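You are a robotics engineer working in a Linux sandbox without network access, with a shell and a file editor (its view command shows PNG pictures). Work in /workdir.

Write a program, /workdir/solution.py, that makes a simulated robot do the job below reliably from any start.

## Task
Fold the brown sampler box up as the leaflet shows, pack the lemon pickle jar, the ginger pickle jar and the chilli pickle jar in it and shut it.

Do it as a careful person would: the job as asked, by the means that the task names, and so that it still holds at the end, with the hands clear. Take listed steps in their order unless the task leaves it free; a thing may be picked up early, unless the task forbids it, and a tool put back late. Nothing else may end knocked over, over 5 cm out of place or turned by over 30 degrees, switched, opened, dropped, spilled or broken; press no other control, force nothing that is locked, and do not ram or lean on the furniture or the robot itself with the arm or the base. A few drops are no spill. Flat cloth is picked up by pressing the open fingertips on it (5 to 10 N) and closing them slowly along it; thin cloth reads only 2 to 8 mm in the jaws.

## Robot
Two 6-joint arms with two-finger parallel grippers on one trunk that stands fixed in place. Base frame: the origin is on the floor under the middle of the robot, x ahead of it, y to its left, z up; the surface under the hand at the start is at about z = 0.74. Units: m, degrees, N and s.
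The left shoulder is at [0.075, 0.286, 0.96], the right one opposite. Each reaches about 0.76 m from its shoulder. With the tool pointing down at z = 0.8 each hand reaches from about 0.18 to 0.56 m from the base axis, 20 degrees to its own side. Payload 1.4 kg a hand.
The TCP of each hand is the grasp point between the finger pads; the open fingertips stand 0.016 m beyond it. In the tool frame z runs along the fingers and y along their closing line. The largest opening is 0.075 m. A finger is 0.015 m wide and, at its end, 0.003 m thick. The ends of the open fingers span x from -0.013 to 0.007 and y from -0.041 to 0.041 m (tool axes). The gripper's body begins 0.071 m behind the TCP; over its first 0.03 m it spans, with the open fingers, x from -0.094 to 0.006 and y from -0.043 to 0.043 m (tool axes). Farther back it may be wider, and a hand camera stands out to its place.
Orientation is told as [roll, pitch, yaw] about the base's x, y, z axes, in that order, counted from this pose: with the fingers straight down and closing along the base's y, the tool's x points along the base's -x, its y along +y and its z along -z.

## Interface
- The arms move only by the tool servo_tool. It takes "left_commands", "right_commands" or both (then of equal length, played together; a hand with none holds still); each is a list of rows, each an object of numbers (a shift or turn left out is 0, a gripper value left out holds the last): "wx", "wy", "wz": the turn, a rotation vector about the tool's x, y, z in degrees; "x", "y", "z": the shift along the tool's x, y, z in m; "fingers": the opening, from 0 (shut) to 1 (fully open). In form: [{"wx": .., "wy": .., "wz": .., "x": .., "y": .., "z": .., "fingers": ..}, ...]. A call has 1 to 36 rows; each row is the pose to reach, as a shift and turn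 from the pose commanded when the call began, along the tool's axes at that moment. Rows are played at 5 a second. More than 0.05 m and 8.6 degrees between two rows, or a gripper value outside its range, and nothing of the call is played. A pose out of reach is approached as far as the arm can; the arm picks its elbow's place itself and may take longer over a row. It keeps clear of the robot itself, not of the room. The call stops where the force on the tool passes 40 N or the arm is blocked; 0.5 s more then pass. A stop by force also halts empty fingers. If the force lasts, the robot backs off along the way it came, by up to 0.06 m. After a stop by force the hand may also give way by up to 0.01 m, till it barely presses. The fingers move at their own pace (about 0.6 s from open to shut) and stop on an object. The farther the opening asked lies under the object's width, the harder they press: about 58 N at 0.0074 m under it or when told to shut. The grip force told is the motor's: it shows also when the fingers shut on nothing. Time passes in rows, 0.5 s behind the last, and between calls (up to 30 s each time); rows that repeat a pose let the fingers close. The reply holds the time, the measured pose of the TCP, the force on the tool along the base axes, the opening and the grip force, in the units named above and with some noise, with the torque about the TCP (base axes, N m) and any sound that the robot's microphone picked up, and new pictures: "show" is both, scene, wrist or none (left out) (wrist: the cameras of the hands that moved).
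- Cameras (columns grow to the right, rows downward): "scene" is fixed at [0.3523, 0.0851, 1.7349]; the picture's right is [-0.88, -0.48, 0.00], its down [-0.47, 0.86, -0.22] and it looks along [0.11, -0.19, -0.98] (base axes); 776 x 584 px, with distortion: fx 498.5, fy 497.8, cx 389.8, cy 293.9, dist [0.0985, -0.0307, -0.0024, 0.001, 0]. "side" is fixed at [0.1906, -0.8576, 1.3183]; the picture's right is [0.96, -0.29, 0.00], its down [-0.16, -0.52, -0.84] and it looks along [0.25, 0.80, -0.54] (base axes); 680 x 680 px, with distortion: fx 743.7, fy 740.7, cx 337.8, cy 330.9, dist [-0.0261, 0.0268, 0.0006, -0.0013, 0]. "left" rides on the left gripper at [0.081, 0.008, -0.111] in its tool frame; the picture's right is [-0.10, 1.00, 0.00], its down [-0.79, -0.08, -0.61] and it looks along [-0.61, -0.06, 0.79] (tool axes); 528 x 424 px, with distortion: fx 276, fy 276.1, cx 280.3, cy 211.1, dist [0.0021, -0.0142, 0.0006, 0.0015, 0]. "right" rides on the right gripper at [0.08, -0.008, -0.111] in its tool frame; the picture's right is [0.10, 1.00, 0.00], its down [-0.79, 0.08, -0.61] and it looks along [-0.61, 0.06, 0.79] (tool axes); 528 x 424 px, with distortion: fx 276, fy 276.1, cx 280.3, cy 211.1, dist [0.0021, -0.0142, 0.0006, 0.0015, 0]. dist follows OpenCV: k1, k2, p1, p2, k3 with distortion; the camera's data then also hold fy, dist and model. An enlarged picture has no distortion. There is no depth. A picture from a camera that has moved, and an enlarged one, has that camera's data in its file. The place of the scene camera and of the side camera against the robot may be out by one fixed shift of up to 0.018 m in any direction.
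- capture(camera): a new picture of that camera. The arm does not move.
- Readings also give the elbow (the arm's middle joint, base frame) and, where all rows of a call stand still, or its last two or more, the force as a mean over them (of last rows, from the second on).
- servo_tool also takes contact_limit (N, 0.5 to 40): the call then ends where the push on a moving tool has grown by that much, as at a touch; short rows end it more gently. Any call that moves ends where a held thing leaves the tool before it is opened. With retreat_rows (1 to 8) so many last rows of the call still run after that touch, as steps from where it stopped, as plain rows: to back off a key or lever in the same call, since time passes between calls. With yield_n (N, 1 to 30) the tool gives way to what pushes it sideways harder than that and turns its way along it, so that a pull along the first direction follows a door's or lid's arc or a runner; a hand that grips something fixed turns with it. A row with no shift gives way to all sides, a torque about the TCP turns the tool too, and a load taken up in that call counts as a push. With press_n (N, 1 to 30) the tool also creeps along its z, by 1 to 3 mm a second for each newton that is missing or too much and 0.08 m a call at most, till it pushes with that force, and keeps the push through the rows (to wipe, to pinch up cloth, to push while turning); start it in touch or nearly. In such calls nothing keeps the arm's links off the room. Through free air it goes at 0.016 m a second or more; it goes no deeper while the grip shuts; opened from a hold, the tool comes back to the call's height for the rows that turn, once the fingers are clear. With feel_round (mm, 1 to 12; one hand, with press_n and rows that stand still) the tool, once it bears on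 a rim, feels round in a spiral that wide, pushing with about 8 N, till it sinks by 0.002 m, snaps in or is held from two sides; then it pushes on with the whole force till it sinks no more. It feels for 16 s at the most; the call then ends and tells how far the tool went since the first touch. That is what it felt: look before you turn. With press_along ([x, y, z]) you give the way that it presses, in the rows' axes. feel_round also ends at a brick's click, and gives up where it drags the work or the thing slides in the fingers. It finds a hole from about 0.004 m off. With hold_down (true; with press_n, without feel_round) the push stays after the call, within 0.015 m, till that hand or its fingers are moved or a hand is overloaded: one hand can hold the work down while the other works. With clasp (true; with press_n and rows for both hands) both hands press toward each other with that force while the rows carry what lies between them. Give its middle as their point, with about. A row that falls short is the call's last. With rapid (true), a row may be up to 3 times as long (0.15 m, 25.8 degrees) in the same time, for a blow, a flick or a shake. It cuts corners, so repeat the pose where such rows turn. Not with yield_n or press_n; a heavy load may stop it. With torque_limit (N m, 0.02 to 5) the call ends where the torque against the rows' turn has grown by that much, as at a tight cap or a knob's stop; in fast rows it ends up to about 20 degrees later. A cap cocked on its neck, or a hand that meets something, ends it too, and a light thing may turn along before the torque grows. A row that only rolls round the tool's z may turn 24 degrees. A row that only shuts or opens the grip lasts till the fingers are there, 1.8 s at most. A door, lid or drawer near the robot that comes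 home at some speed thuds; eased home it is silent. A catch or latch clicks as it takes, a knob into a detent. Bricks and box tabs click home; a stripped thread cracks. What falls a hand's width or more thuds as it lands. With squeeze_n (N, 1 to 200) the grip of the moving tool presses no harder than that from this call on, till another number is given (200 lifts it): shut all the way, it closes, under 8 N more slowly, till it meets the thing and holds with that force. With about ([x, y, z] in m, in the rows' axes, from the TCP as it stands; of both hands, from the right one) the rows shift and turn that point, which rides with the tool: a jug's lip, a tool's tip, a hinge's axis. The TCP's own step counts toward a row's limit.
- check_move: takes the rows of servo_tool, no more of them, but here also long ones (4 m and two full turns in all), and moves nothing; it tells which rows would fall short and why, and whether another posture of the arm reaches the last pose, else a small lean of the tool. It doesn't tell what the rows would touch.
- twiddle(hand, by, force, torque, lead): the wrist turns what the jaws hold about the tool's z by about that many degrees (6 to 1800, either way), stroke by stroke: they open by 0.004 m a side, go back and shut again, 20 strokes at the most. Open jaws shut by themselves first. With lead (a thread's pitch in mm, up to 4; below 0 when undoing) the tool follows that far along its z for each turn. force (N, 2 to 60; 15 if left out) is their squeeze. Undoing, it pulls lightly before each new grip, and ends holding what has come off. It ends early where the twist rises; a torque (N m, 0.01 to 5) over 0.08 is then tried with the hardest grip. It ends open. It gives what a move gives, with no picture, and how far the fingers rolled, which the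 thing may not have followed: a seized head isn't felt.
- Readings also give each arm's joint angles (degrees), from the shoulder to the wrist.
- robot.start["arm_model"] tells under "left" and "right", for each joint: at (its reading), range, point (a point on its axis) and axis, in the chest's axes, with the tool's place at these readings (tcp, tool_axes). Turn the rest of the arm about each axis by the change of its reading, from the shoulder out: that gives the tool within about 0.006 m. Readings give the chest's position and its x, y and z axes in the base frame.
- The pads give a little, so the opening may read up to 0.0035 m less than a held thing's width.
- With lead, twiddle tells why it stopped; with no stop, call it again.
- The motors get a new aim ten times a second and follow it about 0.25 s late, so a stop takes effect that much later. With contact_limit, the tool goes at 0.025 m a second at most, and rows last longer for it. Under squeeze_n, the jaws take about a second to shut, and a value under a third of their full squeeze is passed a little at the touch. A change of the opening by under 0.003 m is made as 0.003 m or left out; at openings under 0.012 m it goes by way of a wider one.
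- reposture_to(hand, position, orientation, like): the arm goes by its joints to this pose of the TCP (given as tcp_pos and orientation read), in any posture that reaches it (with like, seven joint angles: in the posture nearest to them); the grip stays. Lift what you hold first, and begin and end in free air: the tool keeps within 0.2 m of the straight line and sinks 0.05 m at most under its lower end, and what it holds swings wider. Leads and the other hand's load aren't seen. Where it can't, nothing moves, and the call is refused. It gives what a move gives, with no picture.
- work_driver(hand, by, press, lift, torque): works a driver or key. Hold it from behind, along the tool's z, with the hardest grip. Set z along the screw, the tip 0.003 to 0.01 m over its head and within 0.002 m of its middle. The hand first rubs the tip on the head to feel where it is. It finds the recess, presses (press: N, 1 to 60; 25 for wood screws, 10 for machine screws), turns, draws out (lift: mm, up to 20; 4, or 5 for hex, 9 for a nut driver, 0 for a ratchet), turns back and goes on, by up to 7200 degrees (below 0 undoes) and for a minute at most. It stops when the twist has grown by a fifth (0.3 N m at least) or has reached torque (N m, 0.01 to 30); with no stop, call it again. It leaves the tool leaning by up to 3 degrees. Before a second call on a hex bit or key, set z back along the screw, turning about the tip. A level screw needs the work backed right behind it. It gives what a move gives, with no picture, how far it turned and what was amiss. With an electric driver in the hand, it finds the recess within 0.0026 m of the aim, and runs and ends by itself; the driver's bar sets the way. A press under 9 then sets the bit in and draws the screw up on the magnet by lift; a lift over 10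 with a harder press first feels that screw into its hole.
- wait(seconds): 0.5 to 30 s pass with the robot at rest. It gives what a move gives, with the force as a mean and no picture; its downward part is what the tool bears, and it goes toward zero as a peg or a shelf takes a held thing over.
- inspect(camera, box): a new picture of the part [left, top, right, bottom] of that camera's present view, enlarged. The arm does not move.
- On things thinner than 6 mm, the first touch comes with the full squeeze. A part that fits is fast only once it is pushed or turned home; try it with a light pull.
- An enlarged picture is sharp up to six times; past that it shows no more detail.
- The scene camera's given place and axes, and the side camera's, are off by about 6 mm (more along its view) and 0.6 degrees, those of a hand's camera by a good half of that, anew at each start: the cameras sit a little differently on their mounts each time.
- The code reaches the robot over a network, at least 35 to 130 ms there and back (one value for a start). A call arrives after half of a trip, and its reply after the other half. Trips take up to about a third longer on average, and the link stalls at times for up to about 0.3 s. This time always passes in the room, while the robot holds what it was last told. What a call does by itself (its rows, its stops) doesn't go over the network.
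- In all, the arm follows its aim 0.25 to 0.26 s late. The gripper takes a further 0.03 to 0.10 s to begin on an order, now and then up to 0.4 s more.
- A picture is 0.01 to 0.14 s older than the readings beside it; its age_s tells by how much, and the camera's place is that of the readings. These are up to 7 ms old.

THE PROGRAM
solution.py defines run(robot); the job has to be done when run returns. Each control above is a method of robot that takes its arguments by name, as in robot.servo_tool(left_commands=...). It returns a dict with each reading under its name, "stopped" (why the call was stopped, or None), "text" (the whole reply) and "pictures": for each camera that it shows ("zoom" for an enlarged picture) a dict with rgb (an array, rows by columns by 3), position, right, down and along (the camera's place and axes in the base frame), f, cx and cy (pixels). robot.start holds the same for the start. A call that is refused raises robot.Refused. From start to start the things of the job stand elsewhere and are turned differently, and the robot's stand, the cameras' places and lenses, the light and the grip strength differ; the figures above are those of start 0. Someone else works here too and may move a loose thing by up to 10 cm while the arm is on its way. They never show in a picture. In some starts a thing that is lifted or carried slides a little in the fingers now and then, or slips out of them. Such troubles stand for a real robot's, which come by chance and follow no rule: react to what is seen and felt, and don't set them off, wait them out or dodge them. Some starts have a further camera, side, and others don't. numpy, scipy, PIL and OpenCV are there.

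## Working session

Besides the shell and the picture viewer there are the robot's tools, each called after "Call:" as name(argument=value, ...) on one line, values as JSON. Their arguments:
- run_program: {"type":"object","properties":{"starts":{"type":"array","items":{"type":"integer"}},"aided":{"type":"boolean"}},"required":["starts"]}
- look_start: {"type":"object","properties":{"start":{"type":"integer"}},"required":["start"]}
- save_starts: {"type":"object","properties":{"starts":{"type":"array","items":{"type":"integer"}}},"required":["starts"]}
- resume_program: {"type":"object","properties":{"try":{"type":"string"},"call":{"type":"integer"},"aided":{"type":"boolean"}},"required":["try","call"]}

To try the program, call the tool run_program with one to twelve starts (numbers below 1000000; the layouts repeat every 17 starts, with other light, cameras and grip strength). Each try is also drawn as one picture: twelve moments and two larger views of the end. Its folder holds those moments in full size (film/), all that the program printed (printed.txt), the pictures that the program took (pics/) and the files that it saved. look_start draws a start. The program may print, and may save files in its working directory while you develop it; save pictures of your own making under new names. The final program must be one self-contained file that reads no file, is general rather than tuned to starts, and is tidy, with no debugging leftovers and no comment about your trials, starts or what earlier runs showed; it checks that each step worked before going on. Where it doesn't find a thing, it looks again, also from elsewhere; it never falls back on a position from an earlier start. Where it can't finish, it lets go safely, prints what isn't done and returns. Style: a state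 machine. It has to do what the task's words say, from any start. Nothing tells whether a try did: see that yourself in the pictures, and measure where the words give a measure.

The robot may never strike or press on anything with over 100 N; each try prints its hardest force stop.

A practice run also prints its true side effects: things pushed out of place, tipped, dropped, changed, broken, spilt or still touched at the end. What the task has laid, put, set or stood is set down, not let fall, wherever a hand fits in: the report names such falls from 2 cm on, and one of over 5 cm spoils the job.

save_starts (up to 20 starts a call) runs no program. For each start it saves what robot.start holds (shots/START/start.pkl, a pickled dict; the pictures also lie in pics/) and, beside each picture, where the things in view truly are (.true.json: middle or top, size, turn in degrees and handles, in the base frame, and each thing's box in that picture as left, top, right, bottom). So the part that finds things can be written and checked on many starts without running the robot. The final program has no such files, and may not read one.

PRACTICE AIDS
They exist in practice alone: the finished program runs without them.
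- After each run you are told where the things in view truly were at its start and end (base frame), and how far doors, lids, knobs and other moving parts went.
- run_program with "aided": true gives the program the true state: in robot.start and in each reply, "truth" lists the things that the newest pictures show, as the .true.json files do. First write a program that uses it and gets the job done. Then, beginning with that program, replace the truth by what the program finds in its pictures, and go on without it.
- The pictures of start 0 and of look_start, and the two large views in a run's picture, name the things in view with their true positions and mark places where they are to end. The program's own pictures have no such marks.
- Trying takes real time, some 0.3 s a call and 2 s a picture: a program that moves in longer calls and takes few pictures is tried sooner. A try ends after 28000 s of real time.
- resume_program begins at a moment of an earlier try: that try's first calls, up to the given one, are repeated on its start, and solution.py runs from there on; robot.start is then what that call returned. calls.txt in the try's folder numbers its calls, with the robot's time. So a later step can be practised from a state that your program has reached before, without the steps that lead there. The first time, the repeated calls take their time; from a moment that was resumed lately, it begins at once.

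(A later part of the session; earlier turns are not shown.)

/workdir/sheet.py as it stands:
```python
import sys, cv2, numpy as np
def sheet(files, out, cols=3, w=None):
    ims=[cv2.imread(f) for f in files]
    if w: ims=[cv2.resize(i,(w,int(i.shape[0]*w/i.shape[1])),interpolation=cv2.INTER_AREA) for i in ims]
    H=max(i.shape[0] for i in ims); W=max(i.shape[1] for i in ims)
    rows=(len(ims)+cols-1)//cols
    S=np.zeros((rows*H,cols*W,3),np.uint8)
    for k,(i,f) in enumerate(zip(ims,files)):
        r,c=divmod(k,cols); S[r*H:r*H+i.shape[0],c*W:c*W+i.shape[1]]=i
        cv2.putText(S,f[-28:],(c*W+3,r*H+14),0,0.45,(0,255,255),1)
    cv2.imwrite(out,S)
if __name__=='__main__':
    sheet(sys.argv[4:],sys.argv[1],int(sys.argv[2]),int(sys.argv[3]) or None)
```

Call:
run_program(starts=[191,200,203,187,193,194,196,190], aided=true)

```text
start 191: the program ran to its end; ended at 764 s after 346 calls; force stops 0; side effects: none; picture: runs/118_start191/film.png
truly, at the start (base frame, m): brown sampler box middle [0.335, -0.209, 0.741], turned 145.0 degrees; lemon pickle jar middle [0.623, 0.102, 0.76], turned 133.0 degrees; brown sampler box inside top [0.334, -0.21, 0.743], turned 145.0 degrees; ginger pickle jar middle [0.464, 0.045, 0.76], turned 64.0 degrees; chilli pickle jar middle [0.549, -0.012, 0.76], turned 119.0 degrees; brown sampler box back wall middle [0.272, -0.3, 0.741], turned to -0.0 degrees (shut 90.0, open 0.0); brown sampler box right front ear middle [0.313, -0.056, 0.741], turned to -0.0 degrees (shut 90.0, open 0.0); brown sampler box left side middle [0.422, -0.27, 0.741], turned to 0.0 degrees (shut 90.0, open 0.0); brown sampler box right side middle [0.249, -0.148, 0.741], turned to 0.0 degrees (shut 90.0, open 0.0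); brown sampler box left back ear middle [0.359, -0.36, 0.741], turned to 0.0 degrees (shut 90.0, open 0.0); brown sampler box right back ear middle [0.185, -0.238, 0.741], turned to 0.0 degrees (shut 90.0, open 0.0); brown sampler box front wall middle [0.399, -0.117, 0.741], turned to -0.0 degrees (shut 90.0, open 0.0); brown sampler box lid middle [0.211, -0.386, 0.741], turned to 0.0 degrees (shut 90.0, open 0.0); brown sampler box wall top middle [0.415, -0.095, 0.741], turned to -0.0 degrees (shut 90.0, open 0.0); brown sampler box left front ear middle [0.487, -0.177, 0.741], turned to -0.0 degrees (shut 90.0, open 0.0); brown sampler box inner wall middle [0.431, -0.072, 0.741], turned to 0.0 degrees (shut 90.0, open 0.0)
truly, at the end (base frame, m): brown sampler box middle [0.407, -0.022, 0.741], turned 169.0 degrees; lemon pickle jar middle [0.392, 0.007, 0.763], turned 152.0 degrees; brown sampler box inside top [0.407, -0.024, 0.743], turned 169.0 degrees; ginger pickle jar middle [0.452, -0.008, 0.763], turned 95.0 degrees; chilli pickle jar middle [0.408, -0.059, 0.763], turned 150.0 degrees; leaflet middle [0.477, -0.481, 0.873], turned -135.0 degrees; brown sampler box right front ear middle [0.371, 0.07, 0.766], turned to 89.6 degrees (shut 90.0, open 0.0); brown sampler box wall top middle [0.423, 0.06, 0.79], turned to 92.3 degrees (shut 90.0, open 0.0); brown sampler box front wall middle [0.423, 0.063, 0.766], turned to 89.4 degrees (shut 90.0, open 0.0); brown sampler box inner wall middle [0.422, 0.056, 0.766], turned to 86.8 degrees (shut 90.0, open 0.0); brown sampler box lid flap middle [0.421, 0.052, 0.767], turned to 86.0 degrees (shut 90.0, open 0.0); brown sampler box right side middle [0.327, -0.007, 0.766], turned to 89.7 degrees (shut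 90.0, open 0.0); brown sampler box right lid wing middle [0.332, -0.012, 0.77], turned to 93.9 degrees (shut 90.0, open 0.0); brown sampler box left front ear middle [0.474, 0.05, 0.766], turned to 89.6 degrees (shut 90.0, open 0.0); brown sampler box lid middle [0.406, -0.029, 0.789], turned to 93.7 degrees (shut 90.0, open 0.0); brown sampler box back wall middle [0.391, -0.108, 0.766], turned to 87.5 degrees (shut 90.0, open 0.0)
truly, parts that move: brown sampler box back wall turns from 90 (shut) to 0 (open) degrees: -0 at the start, -1.7 to 90.5 on the way, 87.5 at the end; brown sampler box right front ear turns from 90 (shut) to 0 (open) degrees: -0 at the start, -17.6 to 90.1 on the way, 89.6 at the end; brown sampler box left side turns from 90 (shut) to 0 (open) degrees: 0 at the start, 0 to 142.7 on the way, 89.7 at the end; brown sampler box right side turns from 90 (shut) to 0 (open) degrees: 0 at the start, 0 to 144 on the way, 89.7 at the end; brown sampler box left back ear turns from 90 (shut) to 0 (open) degrees: 0 at the start, -13.9 to 91.5 on the way, 89.6 at the end; brown sampler box right back ear turns from 90 (shut) to 0 (open) degrees: 0 at the start, -17.9 to 100.8 on the way, 89.4 at the end; brown sampler box front wall turns from 90 (shut) to 0 (open) degrees: -0 at the start, -0.1 to 90.5 on the way, 89.4 at the end; brown sampler box lid turns from 90 (shut) to 0 (open) degrees: 0 at the start, -2.9 to 94.7 on the way, 93.7 at the end

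start 200: the program ran to its end; ended at 814 s after 347 calls; force stops 0; side effects: none; picture: runs/118_start200/film.png
truly, at the start (base frame, m): brown sampler box middle [0.503, -0.16, 0.741], turned 155.0 degrees; lemon pickle jar middle [0.582, 0.055, 0.76], turned 112.0 degrees; brown sampler box inside top [0.503, -0.162, 0.743], turned 155.0 degrees; ginger pickle jar middle [0.44, 0.176, 0.76], turned 132.0 degrees; chilli pickle jar middle [0.687, -0.004, 0.76], turned 164.0 degrees; brown sampler box right back ear middle [0.361, -0.217, 0.741], turned to 0.0 degrees (shut 90.0, open 0.0); brown sampler box right side middle [0.407, -0.116, 0.741], turned to 0.0 degrees (shut 90.0, open 0.0); brown sampler box back wall middle [0.457, -0.261, 0.741], turned to -0.0 degrees (shut 90.0, open 0.0); brown sampler box right lid wing middle [0.324, -0.32, 0.741], turned to 0.0 degrees (shut 90.0, open 0.0); brown sampler box right front ear middle [0.454, -0.014, 0.741], turned to -0.0 degrees (shut 90.0, open 0.0); brown sampler box lid middle [0.413, -0.358, 0.741], turned to 0.0 degrees (shut 90.0, open 0.0); brown sampler box front wall middle [0.55, -0.059, 0.741], turned to -0.0 degrees (shut 90.0, open 0.0); brown sampler box wall top middle [0.561, -0.034, 0.741], turned to -0.0 degrees (shut 90.0, open 0.0); brown sampler box left back ear middle [0.553, -0.305, 0.741], turned to 0.0 degrees (shut 90.0, open 0.0); brown sampler box left side middle [0.6, -0.205, 0.741], turned to 0.0 degrees (shut 90.0, open 0.0); brown sampler box inner wall middle [0.573, -0.009, 0.741], turned to 0.0 degrees (shut 90.0, open 0.0)
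truly, at the end (base frame, m): brown sampler box middle [0.401, -0.025, 0.741], turned 164.0 degrees; lemon pickle jar middle [0.45, -0.015, 0.763], turned 129.0 degrees; brown sampler box inside top [0.401, -0.026, 0.743], turned 164.0 degrees; ginger pickle jar middle [0.396, -0.063, 0.763], turned 144.0 degrees; chilli pickle jar middle [0.39, 0.002, 0.763], turned -176.0 degrees; brown sampler box wall top middle [0.424, 0.056, 0.79], turned to 92.9 degrees (shut 90.0, open 0.0); brown sampler box front wall middle [0.425, 0.059, 0.766], turned to 89.5 degrees (shut 90.0, open 0.0); brown sampler box inner wall middle [0.423, 0.052, 0.766], turned to 86.7 degrees (shut 90.0, open 0.0); brown sampler box lid flap middle [0.422, 0.048, 0.766], turned to 85.3 degrees (shut 90.0, open 0.0); brown sampler box right side middle [0.323, -0.003, 0.766], turned to 89.7 degrees (shut 90.0, open 0.0); brown sampler box right lid wing middle [0.327, -0.009, 0.769], turned to 94.4 degrees (shut 90.0, open 0.0); brown sampler box left front ear middle [0.474, 0.042, 0.766], turned to 89.6 degrees (shut 90.0, open 0.0); brown sampler box lid middle [0.399, -0.032, 0.788], turned to 93.9 degrees (shut 90.0, open 0.0); brown sampler box back wall middle [0.378, -0.109, 0.766], turned to 87.5 degrees (shut 90.0, open 0.0); brown sampler box right back ear middle [0.327, -0.091, 0.766], turned to 89.4 degrees (shut 90.0, open 0.0); brown sampler box left back ear middle [0.431, -0.12, 0.766], turned to 89.4 degrees (shut 90.0, open 0.0)
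truly, parts that move: brown sampler box right back ear turns from 90 (shut) to 0 (open) degrees: 0 at the start, -14.6 to 106.4 on the way, 89.4 at the end; brown sampler box right side turns from 90 (shut) to 0 (open) degrees: 0 at the start, 0 to 143.1 on the way, 89.7 at the end; brown sampler box back wall turns from 90 (shut) to 0 (open) degrees: -0 at the start, -1.6 to 90.5 on the way, 87.5 at the end; brown sampler box right lid wing turns from 90 (shut) to 0 (open) degrees: 0 at the start, 0 to 172 on the way, 94.4 at the end; brown sampler box right front ear turns from 90 (shut) to 0 (open) degrees: -0 at the start, -14.4 to 89.9 on the way, 89.6 at the end; brown sampler box lid turns from 90 (shut) to 0 (open) degrees: 0 at the start, -2.9 to 94.7 on the way, 93.9 at the end; brown sampler box front wall turns from 90 (shut) to 0 (open) degrees: -0 at the start, -0 to 90.6 on the way, 89.5 at the end; brown sampler box wall top turns from 90 (shut) to 0 (open) degrees: -0 at the start, -0.4 to 92.9 on the way, 92.9 at the end

start 203: the program ran to its end; ended at 433 s after 208 calls; force stops 0; side effects: sampler inner is still touched; picture: runs/118_start203/film.png
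truly, at the start (base frame, m): brown sampler box middle [0.338, -0.038, 0.741], turned 142.0 degrees; lemon pickle jar middle [0.453, 0.157, 0.76], turned 134.0 degrees; brown sampler box inside top [0.337, -0.039, 0.743], turned 142.0 degrees; ginger pickle jar middle [0.55, 0.144, 0.76], turned -141.0 degrees; chilli pickle jar middle [0.661, 0.144, 0.76], turned -177.0 degrees; brown sampler box right front ear middle [0.325, 0.116, 0.741], turned to -0.0 degrees (shut 90.0, open 0.0); brown sampler box inner wall middle [0.441, 0.093, 0.741], turned to 0.0 degrees (shut 90.0, open 0.0); brown sampler box back wall middle [0.269, -0.125, 0.741], turned to -0.0 degrees (shut 90.0, open 0.0); brown sampler box wall top middle [0.424, 0.072, 0.741], turned to -0.0 degrees (shut 90.0, open 0.0); brown sampler box left back ear middle [0.353, -0.19, 0.741], turned to 0.0 degrees (shut 90.0, open 0.0); brown sampler box front wall middle [0.407, 0.05, 0.741], turned to -0.0 degrees (shut 90.0, open 0.0); brown sampler box left side middle [0.421, -0.103, 0.741], turned to 0.0 degrees (shut 90.0, open 0.0); brown sampler box right side middle [0.255, 0.028, 0.741], turned to 0.0 degrees (shut 90.0, open 0.0); brown sampler box lid middle [0.203, -0.208, 0.741], turned to 0.0 degrees (shut 90.0, open 0.0); brown sampler box left lid wing middle [0.277, -0.27, 0.741], turned to 0.0 degrees (shut 90.0, open 0.0); brown sampler box right back ear middle [0.186, -0.059, 0.741], turned to 0.0 degrees (shut 90.0, open 0.0)
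truly, at the end (base frame, m): brown sampler box middle [0.393, -0.047, 0.742], turned 146.0 degrees; lemon pickle jar middle [0.547, 0.216, 0.76], turned 144.0 degrees; brown sampler box inside top [0.392, -0.049, 0.743], turned 146.0 degrees; ginger pickle jar middle [0.55, 0.144, 0.76], turned -141.0 degrees; chilli pickle jar middle [0.661, 0.144, 0.76], turned -177.0 degrees; brown sampler box inner wall middle [0.487, 0.09, 0.741], turned to 0.2 degrees (shut 90.0, open 0.0); brown sampler box wall top middle [0.472, 0.068, 0.741], turned to -0.0 degrees (shut 90.0, open 0.0); brown sampler box right back ear middle [0.261, -0.091, 0.766], turned to -0.9 degrees (shut 90.0, open 0.0); brown sampler box front wall middle [0.456, 0.045, 0.741], turned to -0.1 degrees (shut 90.0, open 0.0); brown sampler box right front ear middle [0.387, 0.094, 0.766], turned to -1.0 degrees (shut 90.0, open 0.0); brown sampler box right lid wing middle [0.19, -0.175, 0.742], turned to 0.3 degrees (shut 90.0, open 0.0); brown sampler box back wall middle [0.331, -0.139, 0.742], turned to -0.1 degrees (shut 90.0, open 0.0); brown sampler box left front ear middle [0.531, -0.005, 0.765], turned to -8.0 degrees (shut 90.0, open 0.0); brown sampler box right side middle [0.324, 0.0, 0.766], turned to 83.4 degrees (shut 90.0, open 0.0); brown sampler box lid middle [0.271, -0.227, 0.742], turned to 0.1 degrees (shut 90.0, open 0.0); brown sampler box left side middle [0.464, -0.095, 0.766], turned to 80.9 degrees (shut 90.0, open 0.0)
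truly, parts that move: brown sampler box right front ear turns from 90 (shut) to 0 (open) degrees: -0 at the start, -8.4 to 0.4 on the way, -1 at the end; brown sampler box inner wall turns from 90 (shut) to 0 (open) degrees: 0 at the start, 0 to 0.3 on the way, 0.2 at the end; brown sampler box back wall turns from 90 (shut) to 0 (open) degrees: -0 at the start, -2 to 0.2 on the way, -0.1 at the end; brown sampler box wall top turns from 90 (shut) to 0 (open) degrees: -0 at the start, -0 to 0.5 on the way, -0 at the end; brown sampler box left back ear turns from 90 (shut) to 0 (open) degrees: 0 at the start, -20.3 to 0.1 on the way, -8.3 at the end; brown sampler box front wall turns from 90 (shut) to 0 (open) degrees: -0 at the start, -0.1 to 2.2 on the way, -0.1 at the end; brown sampler box left side turns from 90 (shut) to 0 (open) degrees: 0 at the start, 0 to 144.9 on the way, 80.9 at the end; brown sampler box right side turns from 90 (shut) to 0 (open) degrees: 0 at the start, 0 to 140.3 on the way, 83.4 at the end

start 187: the program ran to its end; ended at 851 s after 370 calls; force stops 0; side effects: none; picture: runs/118_start187/film.png
truly, at the start (base frame, m): brown sampler box middle [0.341, -0.12, 0.741], turned 148.0 degrees; lemon pickle jar middle [0.472, 0.058, 0.76], turned 74.0 degrees; brown sampler box inside top [0.34, -0.122, 0.743], turned 148.0 degrees; ginger pickle jar middle [0.641, -0.131, 0.76], turned -167.0 degrees; chilli pickle jar middle [0.616, 0.123, 0.76], turned -70.0 degrees; brown sampler box left side middle [0.431, -0.176, 0.741], turned to 0.0 degrees (shut 90.0, open 0.0); brown sampler box back wall middle [0.282, -0.215, 0.741], turned to -0.0 degrees (shut 90.0, open 0.0); brown sampler box left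 back ear middle [0.372, -0.27, 0.741], turned to 0.0 degrees (shut 90.0, open 0.0); brown sampler box right front ear middle [0.31, 0.031, 0.741], turned to -0.0 degrees (shut 90.0, open 0.0); brown sampler box front wall middle [0.399, -0.026, 0.741], turned to -0.0 degrees (shut 90.0, open 0.0); brown sampler box right side middle [0.25, -0.064, 0.741], turned to 0.0 degrees (shut 90.0, open 0.0); brown sampler box left front ear middle [0.49, -0.081, 0.741], turned to -0.0 degrees (shut 90.0, open 0.0); brown sampler box right back ear middle [0.192, -0.158, 0.741], turned to 0.0 degrees (shut 90.0, open 0.0); brown sampler box wall top middle [0.414, -0.002, 0.741], turned to -0.0 degrees (shut 90.0, open 0.0); brown sampler box lid middle [0.226, -0.305, 0.741], turned to 0.0 degrees (shut 90.0, open 0.0); brown sampler box left lid wing middle [0.306, -0.358, 0.741], turned to 0.0 degrees (shut 90.0, open 0.0)
truly, at the end (base frame, m): brown sampler box middle [0.395, -0.024, 0.741], turned 167.0 degrees; lemon pickle jar middle [0.44, -0.011, 0.763], turned 101.0 degrees; brown sampler box inside top [0.395, -0.026, 0.743], turned 167.0 degrees; ginger pickle jar middle [0.393, -0.064, 0.763], turned 173.0 degrees; chilli pickle jar middle [0.381, 0.006, 0.763], turned -57.0 degrees; brown sampler box right front ear middle [0.363, 0.069, 0.766], turned to 89.6 degrees (shut 90.0, open 0.0); brown sampler box wall top middle [0.414, 0.057, 0.79], turned to 91.8 degrees (shut 90.0, open 0.0); brown sampler box front wall middle [0.415, 0.06, 0.766], turned to 89.4 degrees (shut 90.0, open 0.0); brown sampler box inner wall middle [0.413, 0.053, 0.766], turned to 87.4 degrees (shut 90.0, open 0.0); brown sampler box lid flap middle [0.412, 0.049, 0.767], turned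 to 85.8 degrees (shut 90.0, open 0.0); brown sampler box right side middle [0.316, -0.006, 0.766], turned to 89.6 degrees (shut 90.0, open 0.0); brown sampler box right lid wing middle [0.32, -0.011, 0.769], turned to 93.8 degrees (shut 90.0, open 0.0); brown sampler box left front ear middle [0.465, 0.045, 0.766], turned to 89.6 degrees (shut 90.0, open 0.0); brown sampler box lid middle [0.394, -0.031, 0.789], turned to 93.9 degrees (shut 90.0, open 0.0); brown sampler box back wall middle [0.375, -0.11, 0.766], turned to 87.5 degrees (shut 90.0, open 0.0); brown sampler box right back ear middle [0.323, -0.093, 0.766], turned to 89.4 degrees (shut 90.0, open 0.0)
truly, parts that move: brown sampler box left side turns from 90 (shut) to 0 (open) degrees: 0 at the start, 0 to 143.7 on the way, 89.6 at the end; brown sampler box back wall turns from 90 (shut) to 0 (open) degrees: -0 at the start, -1.7 to 90.5 on the way, 87.5 at the end; brown sampler box left back ear turns from 90 (shut) to 0 (open) degrees: 0 at the start, -17 to 91.5 on the way, 89.4 at the end; brown sampler box right front ear turns from 90 (shut) to 0 (open) degrees: -0 at the start, -16.2 to 90 on the way, 89.6 at the end; brown sampler box front wall turns from 90 (shut) to 0 (open) degrees: -0 at the start, -0.1 to 90.5 on the way, 89.4 at the end; brown sampler box right side turns from 90 (shut) to 0 (open) degrees: 0 at the start, 0 to 143.5 on the way, 89.6 at the end; brown sampler box left front ear turns from 90 (shut) to 0 (open) degrees: -0 at the start, -16.7 to 90.6 on the way, 89.6 at the end; brown sampler box right back ear turns from 90 (shut) to 0 (open) degrees: 0 at the start, -16.6 to 108.5 on the way, 89.4 at the end

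start 193: the program ran to its end; ended at 925 s after 404 calls; force stops 0; side effects: none; picture: runs/118_start193/film.png
truly, at the start (base frame, m): brown sampler box middle [0.31, -0.193, 0.741], turned 141.0 degrees; lemon pickle jar middle [0.668, -0.008, 0.76], turned 36.0 degrees; brown sampler box inside top [0.309, -0.194, 0.743], turned 141.0 degrees; ginger pickle jar middle [0.493, 0.093, 0.76], turned -131.0 degrees; chilli pickle jar middle [0.538, -0.091, 0.76], turned 83.0 degrees; brown sampler box right front ear middle [0.3, -0.038, 0.741], turned to -0.0 degrees (shut 90.0, open 0.0); brown sampler box left side middle [0.392, -0.26, 0.741], turned to 0.0 degrees (shut 90.0, open 0.0); brown sampler box front wall middle [0.381, -0.107, 0.741], turned to -0.0 degrees (shut 90.0, open 0.0); brown sampler box wall top middle [0.399, -0.085, 0.741], turned to -0.0 degrees (shut 90.0, open 0.0); brown sampler box left front ear middle [0.464, -0.173, 0.741], turned to -0.0 degrees (shut 90.0, open 0.0); brown sampler box right side middle [0.228, -0.125, 0.741], turned to 0.0 degrees (shut 90.0, open 0.0); brown sampler box back wall middle [0.24, -0.279, 0.741], turned to -0.0 degrees (shut 90.0, open 0.0); brown sampler box inner wall middle [0.416, -0.064, 0.741], turned to 0.0 degrees (shut 90.0, open 0.0); brown sampler box left back ear middle [0.322, -0.345, 0.741], turned to 0.0 degrees (shut 90.0, open 0.0); brown sampler box right back ear middle [0.158, -0.211, 0.741], turned to 0.0 degrees (shut 90.0, open 0.0); leaflet middle [0.424, -0.474, 0.873], turned -137.0 degrees
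truly, at the end (base frame, m): brown sampler box middle [0.399, -0.017, 0.741], turned 166.0 degrees; lemon pickle jar middle [0.386, 0.016, 0.763], turned 6.0 degrees; ginger pickle jar middle [0.446, -0.005, 0.763], turned -109.0 degrees; chilli pickle jar middle [0.398, -0.055, 0.763], turned 119.0 degrees; leaflet middle [0.424, -0.474, 0.873], turned -137.0 degrees; brown sampler box right front ear middle [0.368, 0.076, 0.766], turned to 89.6 degrees (shut 90.0, open 0.0); brown sampler box wall top middle [0.419, 0.064, 0.791], turned to 90.3 degrees (shut 90.0, open 0.0); brown sampler box front wall middle [0.42, 0.067, 0.766], turned to 89.4 degrees (shut 90.0, open 0.0); brown sampler box inner wall middle [0.418, 0.06, 0.766], turned to 88.9 degrees (shut 90.0, open 0.0); brown sampler box lid flap middle [0.417, 0.056, 0.767], turned to 85.9 degrees (shut 90.0, open 0.0); brown sampler box right side middle [0.32, 0.002, 0.766], turned to 89.6 degrees (shut 90.0, open 0.0); brown sampler box right lid wing middle [0.323, -0.003, 0.77], turned to 88.8 degrees (shut 90.0, open 0.0); brown sampler box left front ear middle [0.47, 0.051, 0.766], turned to 89.6 degrees (shut 90.0, open 0.0); brown sampler box lid middle [0.398, -0.024, 0.789], turned to 93.8 degrees (shut 90.0, open 0.0); brown sampler box back wall middle [0.378, -0.102, 0.766], turned to 87.5 degrees (shut 90.0, open 0.0); brown sampler box right back ear middle [0.327, -0.085, 0.766], turned to 89.6 degrees (shut 90.0, open 0.0)
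truly, parts that move: brown sampler box right front ear turns from 90 (shut) to 0 (open) degrees: -0 at the start, -18.6 to 90.1 on the way, 89.6 at the end; brown sampler box left side turns from 90 (shut) to 0 (open) degrees: 0 at the start, 0 to 144.3 on the way, 89.6 at the end; brown sampler box front wall turns from 90 (shut) to 0 (open) degrees: -0 at the start, -0.1 to 90.5 on the way, 89.4 at the end; brown sampler box wall top turns from 90 (shut) to 0 (open) degrees: -0 at the start, -0.5 to 90.5 on the way, 90.3 at the end; brown sampler box left front ear turns from 90 (shut) to 0 (open) degrees: -0 at the start, -18.4 to 91 on the way, 89.6 at the end; brown sampler box right side turns from 90 (shut) to 0 (open) degrees: 0 at the start, 0 to 144.4 on the way, 89.6 at the end; brown sampler box back wall turns from 90 (shut) to 0 (open) degrees: -0 at the start, -1.7 to 90.8 on the way, 87.5 at the end; brown sampler box inner wall turns from 90 (shut) to 0 (open) degrees: 0 at the start, 0 to 107.4 on the way, 88.9 at the end

start 194: the program ran to its end; ended at 790 s after 349 calls; force stops 0; side effects: none; picture: runs/118_start194/film.png
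truly, at the start (base frame, m): brown sampler box middle [0.395, -0.064, 0.741], turned 106.0 degrees; lemon pickle jar middle [0.618, -0.006, 0.76], turned 83.0 degrees; brown sampler box inside top [0.394, -0.065, 0.743], turned 106.0 degrees; ginger pickle jar middle [0.465, 0.159, 0.76], turned -145.0 degrees; chilli pickle jar middle [0.559, 0.112, 0.76], turned 107.0 degrees; brown sampler box back wall middle [0.288, -0.095, 0.741], turned to -0.0 degrees (shut 90.0, open 0.0); brown sampler box left back ear middle [0.318, -0.197, 0.741], turned to 0.0 degrees (shut 90.0, open 0.0); brown sampler box right back ear middle [0.26, 0.007, 0.741], turned to 0.0 degrees (shut 90.0, open 0.0); brown sampler box left side middle [0.424, -0.166, 0.741], turned to -0.0 degrees (shut 90.0, open 0.0); brown sampler box right side middle [0.366, 0.038, 0.741], turned to 0.0 degrees (shut 90.0, open 0.0); brown sampler box lid middle [0.186, -0.124, 0.741], turned to 0.0 degrees (shut 90.0, open 0.0); brown sampler box left lid wing middle [0.21, -0.217, 0.741], turned to 0.0 degrees (shut 90.0, open 0.0); brown sampler box right lid wing middle [0.157, -0.032, 0.741], turned to 0.0 degrees (shut 90.0, open 0.0); brown sampler box front wall middle [0.502, -0.034, 0.741], turned to -0.0 degrees (shut 90.0, open 0.0); brown sampler box left front ear middle [0.532, -0.135, 0.741], turned to -0.0 degrees (shut 90.0, open 0.0); brown sampler box wall top middle [0.529, -0.026, 0.741], turned to -0.0 degrees (shut 90.0, open 0.0)
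truly, at the end (base frame, m): brown sampler box middle [0.4, -0.021, 0.741], turned 166.0 degrees; lemon pickle jar middle [0.385, 0.008, 0.763], turned 108.0 degrees; brown sampler box inside top [0.399, -0.023, 0.743], turned 166.0 degrees; ginger pickle jar middle [0.443, -0.009, 0.763], turned -130.0 degrees; chilli pickle jar middle [0.393, -0.058, 0.763], turned 123.0 degrees; brown sampler box right front ear middle [0.369, 0.073, 0.766], turned to 89.6 degrees (shut 90.0, open 0.0); brown sampler box wall top middle [0.42, 0.06, 0.791], turned to 82.8 degrees (shut 90.0, open 0.0); brown sampler box front wall middle [0.421, 0.063, 0.766], turned to 89.5 degrees (shut 90.0, open 0.0); brown sampler box inner wall middle [0.419, 0.056, 0.767], turned to 96.3 degrees (shut 90.0, open 0.0); brown sampler box lid flap middle [0.418, 0.052, 0.764], turned to 85.0 degrees (shut 90.0, open 0.0); brown sampler box right side middle [0.321, -0.001, 0.766], turned to 89.6 degrees (shut 90.0, open 0.0); brown sampler box right lid wing middle [0.325, -0.007, 0.768], turned to 93.7 degrees (shut 90.0, open 0.0); brown sampler box left front ear middle [0.471, 0.047, 0.766], turned to 89.6 degrees (shut 90.0, open 0.0); brown sampler box lid middle [0.398, -0.028, 0.787], turned to 94.7 degrees (shut 90.0, open 0.0); leaflet middle [0.609, -0.354, 0.873], turned -140.0 degrees; brown sampler box back wall middle [0.378, -0.106, 0.766], turned to 87.6 degrees (shut 90.0, open 0.0)
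truly, parts that move: brown sampler box back wall turns from 90 (shut) to 0 (open) degrees: -0 at the start, -1.6 to 90.6 on the way, 87.6 at the end; brown sampler box left back ear turns from 90 (shut) to 0 (open) degrees: 0 at the start, -19.4 to 92.9 on the way, 89.6 at the end; brown sampler box right back ear turns from 90 (shut) to 0 (open) degrees: 0 at the start, -14.9 to 124.8 on the way, 89.6 at the end; brown sampler box left side turns from 90 (shut) to 0 (open) degrees: -0 at the start, -0 to 144.6 on the way, 89.6 at the end; brown sampler box right side turns from 90 (shut) to 0 (open) degrees: 0 at the start, 0 to 143.2 on the way, 89.6 at the end; brown sampler box lid turns from 90 (shut) to 0 (open) degrees: 0 at the start, -2.9 to 94.7 on the way, 94.7 at the end; brown sampler box left lid wing turns from 90 (shut) to 0 (open) degrees: 0 at the start, 0 to 172 on the way, 92.9 at the end; brown sampler box right lid wing turns from 90 (shut) to 0 (open) degrees: 0 at the start, -0.2 to 172 on the way, 93.7 at the end

start 196: the program ran to its end; ended at 244 s after 109 calls; force stops 0; side effects: none; picture: runs/118_start196/film.png
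truly, at the start (base frame, m): brown sampler box middle [0.344, -0.137, 0.741], turned 161.0 degrees; lemon pickle jar middle [0.504, 0.153, 0.76], turned 147.0 degrees; brown sampler box inside top [0.344, -0.138, 0.743], turned 161.0 degrees; ginger pickle jar middle [0.608, -0.008, 0.76], turned 120.0 degrees; chilli pickle jar middle [0.573, 0.207, 0.76], turned 24.0 degrees; brown sampler box back wall middle [0.308, -0.242, 0.741], turned to -0.0 degrees (shut 90.0, open 0.0); brown sampler box left side middle [0.445, -0.172, 0.741], turned to 0.0 degrees (shut 90.0, open 0.0); brown sampler box left back ear middle [0.408, -0.276, 0.741], turned to 0.0 degrees (shut 90.0, open 0.0); brown sampler box right side middle [0.244, -0.102, 0.741], turned to 0.0 degrees (shut 90.0, open 0.0); brown sampler box right back ear middle [0.208, -0.207, 0.741], turned to 0.0 degrees (shut 90.0, open 0.0); brown sampler box front wall middle [0.381, -0.032, 0.741], turned to -0.0 degrees (shut 90.0, open 0.0); brown sampler box left front ear middle [0.482, -0.065, 0.741], turned to -0.0 degrees (shut 90.0, open 0.0); brown sampler box wall top middle [0.39, -0.005, 0.741], turned to -0.0 degrees (shut 90.0, open 0.0); brown sampler box lid middle [0.273, -0.342, 0.741], turned to 0.0 degrees (shut 90.0, open 0.0); brown sampler box left lid wing middle [0.363, -0.377, 0.741], turned to 0.0 degrees (shut 90.0, open 0.0); brown sampler box right front ear middle [0.281, 0.004, 0.741], turned to -0.0 degrees (shut 90.0, open 0.0)
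truly, at the end (base frame, m): brown sampler box middle [0.344, -0.137, 0.741], turned 161.0 degrees; lemon pickle jar middle [0.504, 0.153, 0.76], turned 147.0 degrees; brown sampler box inside top [0.344, -0.138, 0.743], turned 161.0 degrees; ginger pickle jar middle [0.608, -0.008, 0.76], turned 120.0 degrees; chilli pickle jar middle [0.573, 0.207, 0.76], turned 24.0 degrees; brown sampler box lid flap middle [0.24, -0.438, 0.741], turned to 0.0 degrees (shut 90.0, open 0.0); brown sampler box lid middle [0.273, -0.342, 0.741], turned to 0.0 degrees (shut 90.0, open 0.0); brown sampler box left lid wing middle [0.363, -0.377, 0.741], turned to 0.0 degrees (shut 90.0, open 0.0); brown sampler box right lid wing middle [0.181, -0.314, 0.741], turned to 0.0 degrees (shut 90.0, open 0.0); brown sampler box back wall middle [0.308, -0.242, 0.741], turned to -0.0 degrees (shut 90.0, open 0.0); brown sampler box left back ear middle [0.408, -0.276, 0.741], turned to 0.0 degrees (shut 90.0, open 0.0); brown sampler box right back ear middle [0.208, -0.207, 0.741], turned to 0.0 degrees (shut 90.0, open 0.0); brown sampler box right front ear middle [0.281, 0.004, 0.741], turned to -0.0 degrees (shut 90.0, open 0.0); brown sampler box inner wall middle [0.399, 0.021, 0.741], turned to 0.0 degrees (shut 90.0, open 0.0); brown sampler box wall top middle [0.39, -0.005, 0.741], turned to -0.0 degrees (shut 90.0, open 0.0); leaflet middle [0.617, -0.374, 0.873], turned -149.0 degrees
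truly, parts that move: brown sampler box back wall turns from 90 (shut) to 0 (open) degrees: -0 at the start, -0 to -0 on the way, -0 at the end; brown sampler box left side turns from 90 (shut) to 0 (open) degrees: 0 at the start, 0 to 0 on the way, 0 at the end; brown sampler box left back ear turns from 90 (shut) to 0 (open) degrees: 0 at the start, 0 to 0 on the way, 0 at the end; brown sampler box right side turns from 90 (shut) to 0 (open) degrees: 0 at the start, 0 to 0 on the way, 0 at the end; brown sampler box right back ear turns from 90 (shut) to 0 (open) degrees: 0 at the start, 0 to 0 on the way, 0 at the end; brown sampler box front wall turns from 90 (shut) to 0 (open) degrees: -0 at the start, -0 to -0 on the way, -0 at the end; brown sampler box left front ear turns from 90 (shut) to 0 (open) degrees: -0 at the start, -0 to -0 on the way, -0 at the end; brown sampler box wall top turns from 90 (shut) to 0 (open) degrees: -0 at the start, -0 to -0 on the way, -0 at the end

start 190: the program ran to its end; ended at 819 s after 343 calls; force stops 0; side effects: none; picture: runs/118_start190/film.png
truly, at the start (base frame, m): brown sampler box middle [0.433, -0.123, 0.741], turned 160.0 degrees; lemon pickle jar middle [0.723, 0.001, 0.76], turned 47.0 degrees; brown sampler box inside top [0.433, -0.124, 0.743], turned 160.0 degrees; ginger pickle jar middle [0.615, 0.078, 0.76], turned 175.0 degrees; chilli pickle jar middle [0.593, 0.179, 0.76], turned 28.0 degrees; brown sampler box right back ear middle [0.296, -0.19, 0.741], turned to 0.0 degrees (shut 90.0, open 0.0); brown sampler box back wall middle [0.395, -0.227, 0.741], turned to -0.0 degrees (shut 90.0, open 0.0); brown sampler box right side middle [0.334, -0.086,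 0.741], turned to 0.0 degrees (shut 90.0, open 0.0); brown sampler box right front ear middle [0.373, 0.019, 0.741], turned to -0.0 degrees (shut 90.0, open 0.0); brown sampler box right lid wing middle [0.267, -0.297, 0.741], turned to 0.0 degrees (shut 90.0, open 0.0); brown sampler box lid middle [0.359, -0.327, 0.741], turned to 0.0 degrees (shut 90.0, open 0.0); brown sampler box left back ear middle [0.495, -0.263, 0.741], turned to 0.0 degrees (shut 90.0, open 0.0); brown sampler box left side middle [0.533, -0.159, 0.741], turned to 0.0 degrees (shut 90.0, open 0.0); brown sampler box front wall middle [0.472, -0.018, 0.741], turned to -0.0 degrees (shut 90.0, open 0.0); brown sampler box inner wall middle [0.491, 0.034, 0.741], turned to 0.0 degrees (shut 90.0, open 0.0); brown sampler box left lid wing middle [0.448, -0.363, 0.741], turned to 0.0 degrees (shut 90.0, open 0.0)
truly, at the end (base frame, m): brown sampler box middle [0.396, -0.017, 0.741], turned 163.0 degrees; lemon pickle jar middle [0.387, 0.015, 0.763], turned 9.0 degrees; brown sampler box inside top [0.395, -0.019, 0.743], turned 163.0 degrees; ginger pickle jar middle [0.388, -0.055, 0.763], turned -171.0 degrees; chilli pickle jar middle [0.445, -0.007, 0.763], turned 34.0 degrees; brown sampler box right front ear middle [0.37, 0.078, 0.766], turned to 89.6 degrees (shut 90.0, open 0.0); brown sampler box wall top middle [0.42, 0.063, 0.79], turned to 91.8 degrees (shut 90.0, open 0.0); brown sampler box front wall middle [0.421, 0.066, 0.766], turned to 89.4 degrees (shut 90.0, open 0.0); brown sampler box inner wall middle [0.419, 0.059, 0.766], turned to 87.3 degrees (shut 90.0, open 0.0); brown sampler box lid flap middle [0.417, 0.055, 0.767], turned to 85.9 degrees (shut 90.0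, open 0.0); brown sampler box right side middle [0.317, 0.006, 0.766], turned to 89.6 degrees (shut 90.0, open 0.0); brown sampler box right lid wing middle [0.322, 0.001, 0.769], turned to 93.8 degrees (shut 90.0, open 0.0); brown sampler box left front ear middle [0.47, 0.047, 0.766], turned to 89.6 degrees (shut 90.0, open 0.0); brown sampler box lid middle [0.393, -0.024, 0.789], turned to 93.8 degrees (shut 90.0, open 0.0); tube connector middle [-0.008, -0.524, 0.746], turned -45.0 degrees; brown sampler box back wall middle [0.37, -0.101, 0.766], turned to 87.5 degrees (shut 90.0, open 0.0)
truly, parts that move: brown sampler box right back ear turns from 90 (shut) to 0 (open) degrees: 0 at the start, -19.2 to 94.1 on the way, 89.4 at the end; brown sampler box back wall turns from 90 (shut) to 0 (open) degrees: -0 at the start, -1.7 to 90.6 on the way, 87.5 at the end; brown sampler box right side turns from 90 (shut) to 0 (open) degrees: 0 at the start, 0 to 144.5 on the way, 89.6 at the end; brown sampler box right front ear turns from 90 (shut) to 0 (open) degrees: -0 at the start, -18.9 to 90.2 on the way, 89.6 at the end; brown sampler box right lid wing turns from 90 (shut) to 0 (open) degrees: 0 at the start, 0 to 172 on the way, 93.8 at the end; brown sampler box lid turns from 90 (shut) to 0 (open) degrees: 0 at the start, -2.9 to 94.7 on the way, 93.8 at the end; brown sampler box left back ear turns from 90 (shut) to 0 (open) degrees: 0 at the start, -15.5 to 97.6 on the way, 89.4 at the end; brown sampler box left side turns from 90 (shut) to 0 (open) degrees: 0 at the start, 0 to 143.3 on the way, 89.6 at the end
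```

```bash
cd /workdir; python3 br.py 118 2
```

```text
## 118_start187 L0 su0 ct18 ct30 c c c p b61 c c c c p b103 be108 fe127 REC146 ct163 fe164 ro183 lo209 bw217 cl228 wi242 fl277 pa291 pa308 pa324 pa340 ll343 tf354 pl359 in366 ['END call 370 t851 cpu189']
   ! leaflet [ 577. -389.  -36.]
   ! claw_wall:1754 stopped in row 8 (right hand): the held thing left the tool
  a46 L approach<fold_ear:1820 0:1.8/0.66 15:2.3/0.69 Fwa=84+0
  a47 LRS fold_ear:1823 0:12.9/0.74 [NFea 45] Fwa=84-5 FBea=90-2 Nwa=73+4 NFea=81-36 err(1 3 -0.3)
TROUBLE the near front ear does not stay in [('front_ears', 1813), ('fold_ear', 1823)]
  a50-52 
The box is folded, packed and shut.
## 118_start190 L3 su0 ct18 c c c p b47 c c c c p b90 be95 fe114 ro137 lo166 bw174 cl185 wi199 fl236 pa251 pa268 pa284 pa295 pa311 ll315 tf326 pl331 in339 ['END call 343 t819 cpu170']
   ! leaflet [ 604. -335.  -49.]
   ! squeeze_wing:2083 stopped in row 12 (right hand): the held thing left the tool
The box is folded, packed and shut.
## 118_start191 L4 su0 ct18 ct40 c c c c p b79 c c c p b112 be117 fe136 ro159 lo185 bw191 cl202 wi216 fl253 pa267 pa284 pa300 pa316 ll319 tf330 pl335 in342 ['END call 346 t764 cpu166']
   ! leaflet [ 403. -413.  -44.]
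   ! squeeze_wing:2083 stopped in row 12 (right hand): the held thing left the tool
The box is folded, packed and shut.
## 118_start193 L6 su0 ct19 ct41 c c c p b72 c c c p b106 be111 fe132 REC151 ct170 be171 fe192 ro216 lo242 bw250 cl261 wi275 fl311 pa325 pa341 pa357 pa373 ll376 tf388 pl393 in400 ['END call 404 t925 cpu218']
   ! leaflet [ 364. -404.  -46.]
   ! claw_wall:1756 stopped in row 13 (right hand): the held thing left the tool
   ! pinch_wall:1766 stopped in row 6 (right hand): the held thing left the tool
  a48 L approach<fold_ear:1820 0:1.7/0.61 15:2.2/0.63 Fwa=84-1
  a49 LRS fold_ear:1823 0:19.7/0.74 [NFea 46] Fwa=84-5 Nwa=73+1 NFea=80-33 err(-2 -1 0.7)
TROUBLE the near front ear does not stay in [('front_ears', 1813), ('fold_ear', 1823)]
  a52-54 
The box is folded, packed and shut.
## 118_start194 L7 su0 ct18 ct40 c c c p b70 c c c p b106 be111 fe131 ro155 lo184 bw196 cl207 wi221 fl257 pa271 pa287 pa303 pa319 ll322 tf333 pl338 in345 ['END call 349 t790 cpu175']
   ! leaflet [ 553. -281.  -49.]
   ! pinch_wall:1766 stopped in row 6 (right hand): the held thing left the tool
   ! pinch_wall:1766 stopped in row 6 (right hand): the held thing left the tool
   ! pinch_wall:1766 stopped in row 2 (right hand): the held thing left the tool
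The box is folded, packed and shut.
## 118_start196 L9 su0 ct18 REC34 ct43 REC59 ct68 REC84 ct93 ['END call 109 t243 cpu46']
   ! leaflet [ 571. -284.  -59.]
  a8 R look_out<find_jars:1410 NONE
  a10 R look_out<find_jars:1410 s0.82 z7 err(0 1 -0.3)
TROUBLE not to be seen: the jar of lemon [('clear_table', 1669), ('find_jars', 1413)]
  a11-13 
  a21 R look_out<find_jars:1410 NONE
TROUBLE not to be seen: the jar of lemon [('clear_table', 1669), ('find_jars', 1413)]
  a24-26 
  a34 R look_out<find_jars:1410 NONE
TROUBLE not to be seen: the jar of lemon [('clear_table', 1669), ('find_jars', 1413)]
  a37-39 
  a47 R look_out<find_jars:1410 NONE
TROUBLE not to be seen: the jar of lemon [('clear_table', 1669), ('find_jars', 1413)]
  a50-52 
## 118_start200 L13 su0 ct20 ct42 PULL43 ct51 c c c p b80 c c c p b112 be117 fe136 ro159 lo186 bw194 cl205 wi219 fl255 pa269 pa285 pa301 pa317 ll320 tf331 pl336 in343 ['END call 347 t814 cpu168']
   ! leaflet [ 616. -314.  -33.]
   ! claw_wall:1756 stopped in row 5 (right hand): the held thing left the tool
The box is folded, packed and shut.
## 118_start203 L16 su0 ct18 ct30 c c c p REC60 ct74 c p REC85 ct99 c p b110 c c c p REC149 ct164 c c p b183 be188 ['END call 208 t432 cpu76']
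   ! leaflet [ 547. -242.  -54.]
   ! pinch_wall:1766 stopped in row 7 (right hand): the held thing left the tool
TROUBLE the far wall is not in the jaws [('pinch_wall', 1767), ('pinch', 1275)]
  a18-20  Fwa=75-33 box(340 -40 52 t0) err(7 -1 -1.1)
   ! pinch_wall:1766 stopped in row 7 (right hand): the held thing left the tool
TROUBLE the far wall is not in the jaws [('pinch_wall', 1767), ('pinch', 1275)]
  a28-30  Fwa=76-33 box(320 -29 54 t0) err(7 -2 -1.5)
   ! pinch_wall:1766 stopped in row 7 (right hand): the held thing left the tool
   ! pinch_wall:1765 right hand OOR: row 2 (row 2: the arm would meet the robot's body; short by 0.016 m and 1.0 degrees)
TROUBLE a pose is out of reach [('pinch_wall', 1765), ('go', 1164)]
  a52-54 
   ! pinch_wall:1765 right hand OOR: row 1 (row 1: the arm would meet the robot's body; short by 0.003 m and 1.0 degrees)
  a73 R approach<fold_ear:1820 0:6.1/0.62 15:6.1/0.62
   ! fold_ear:1821 right hand OOR: row 3 (row 3: the arm would meet the robot's body; short by 0.015 m and 0.0 degrees)
TROUBLE a pose is out of reach [('back_ears', 1797), ('fold_ear', 1821), ('go', 1164)]
  a74-76 
23:07
```

```bash
cd /workdir && python3 sheet.py v/a.png 3 520 runs/118_start196/a00{5,6,7}.png runs/118_start187/a04{7,8,9}.png runs/118_start193/a0{49,50,51}.png
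```

```text
(no output)
```

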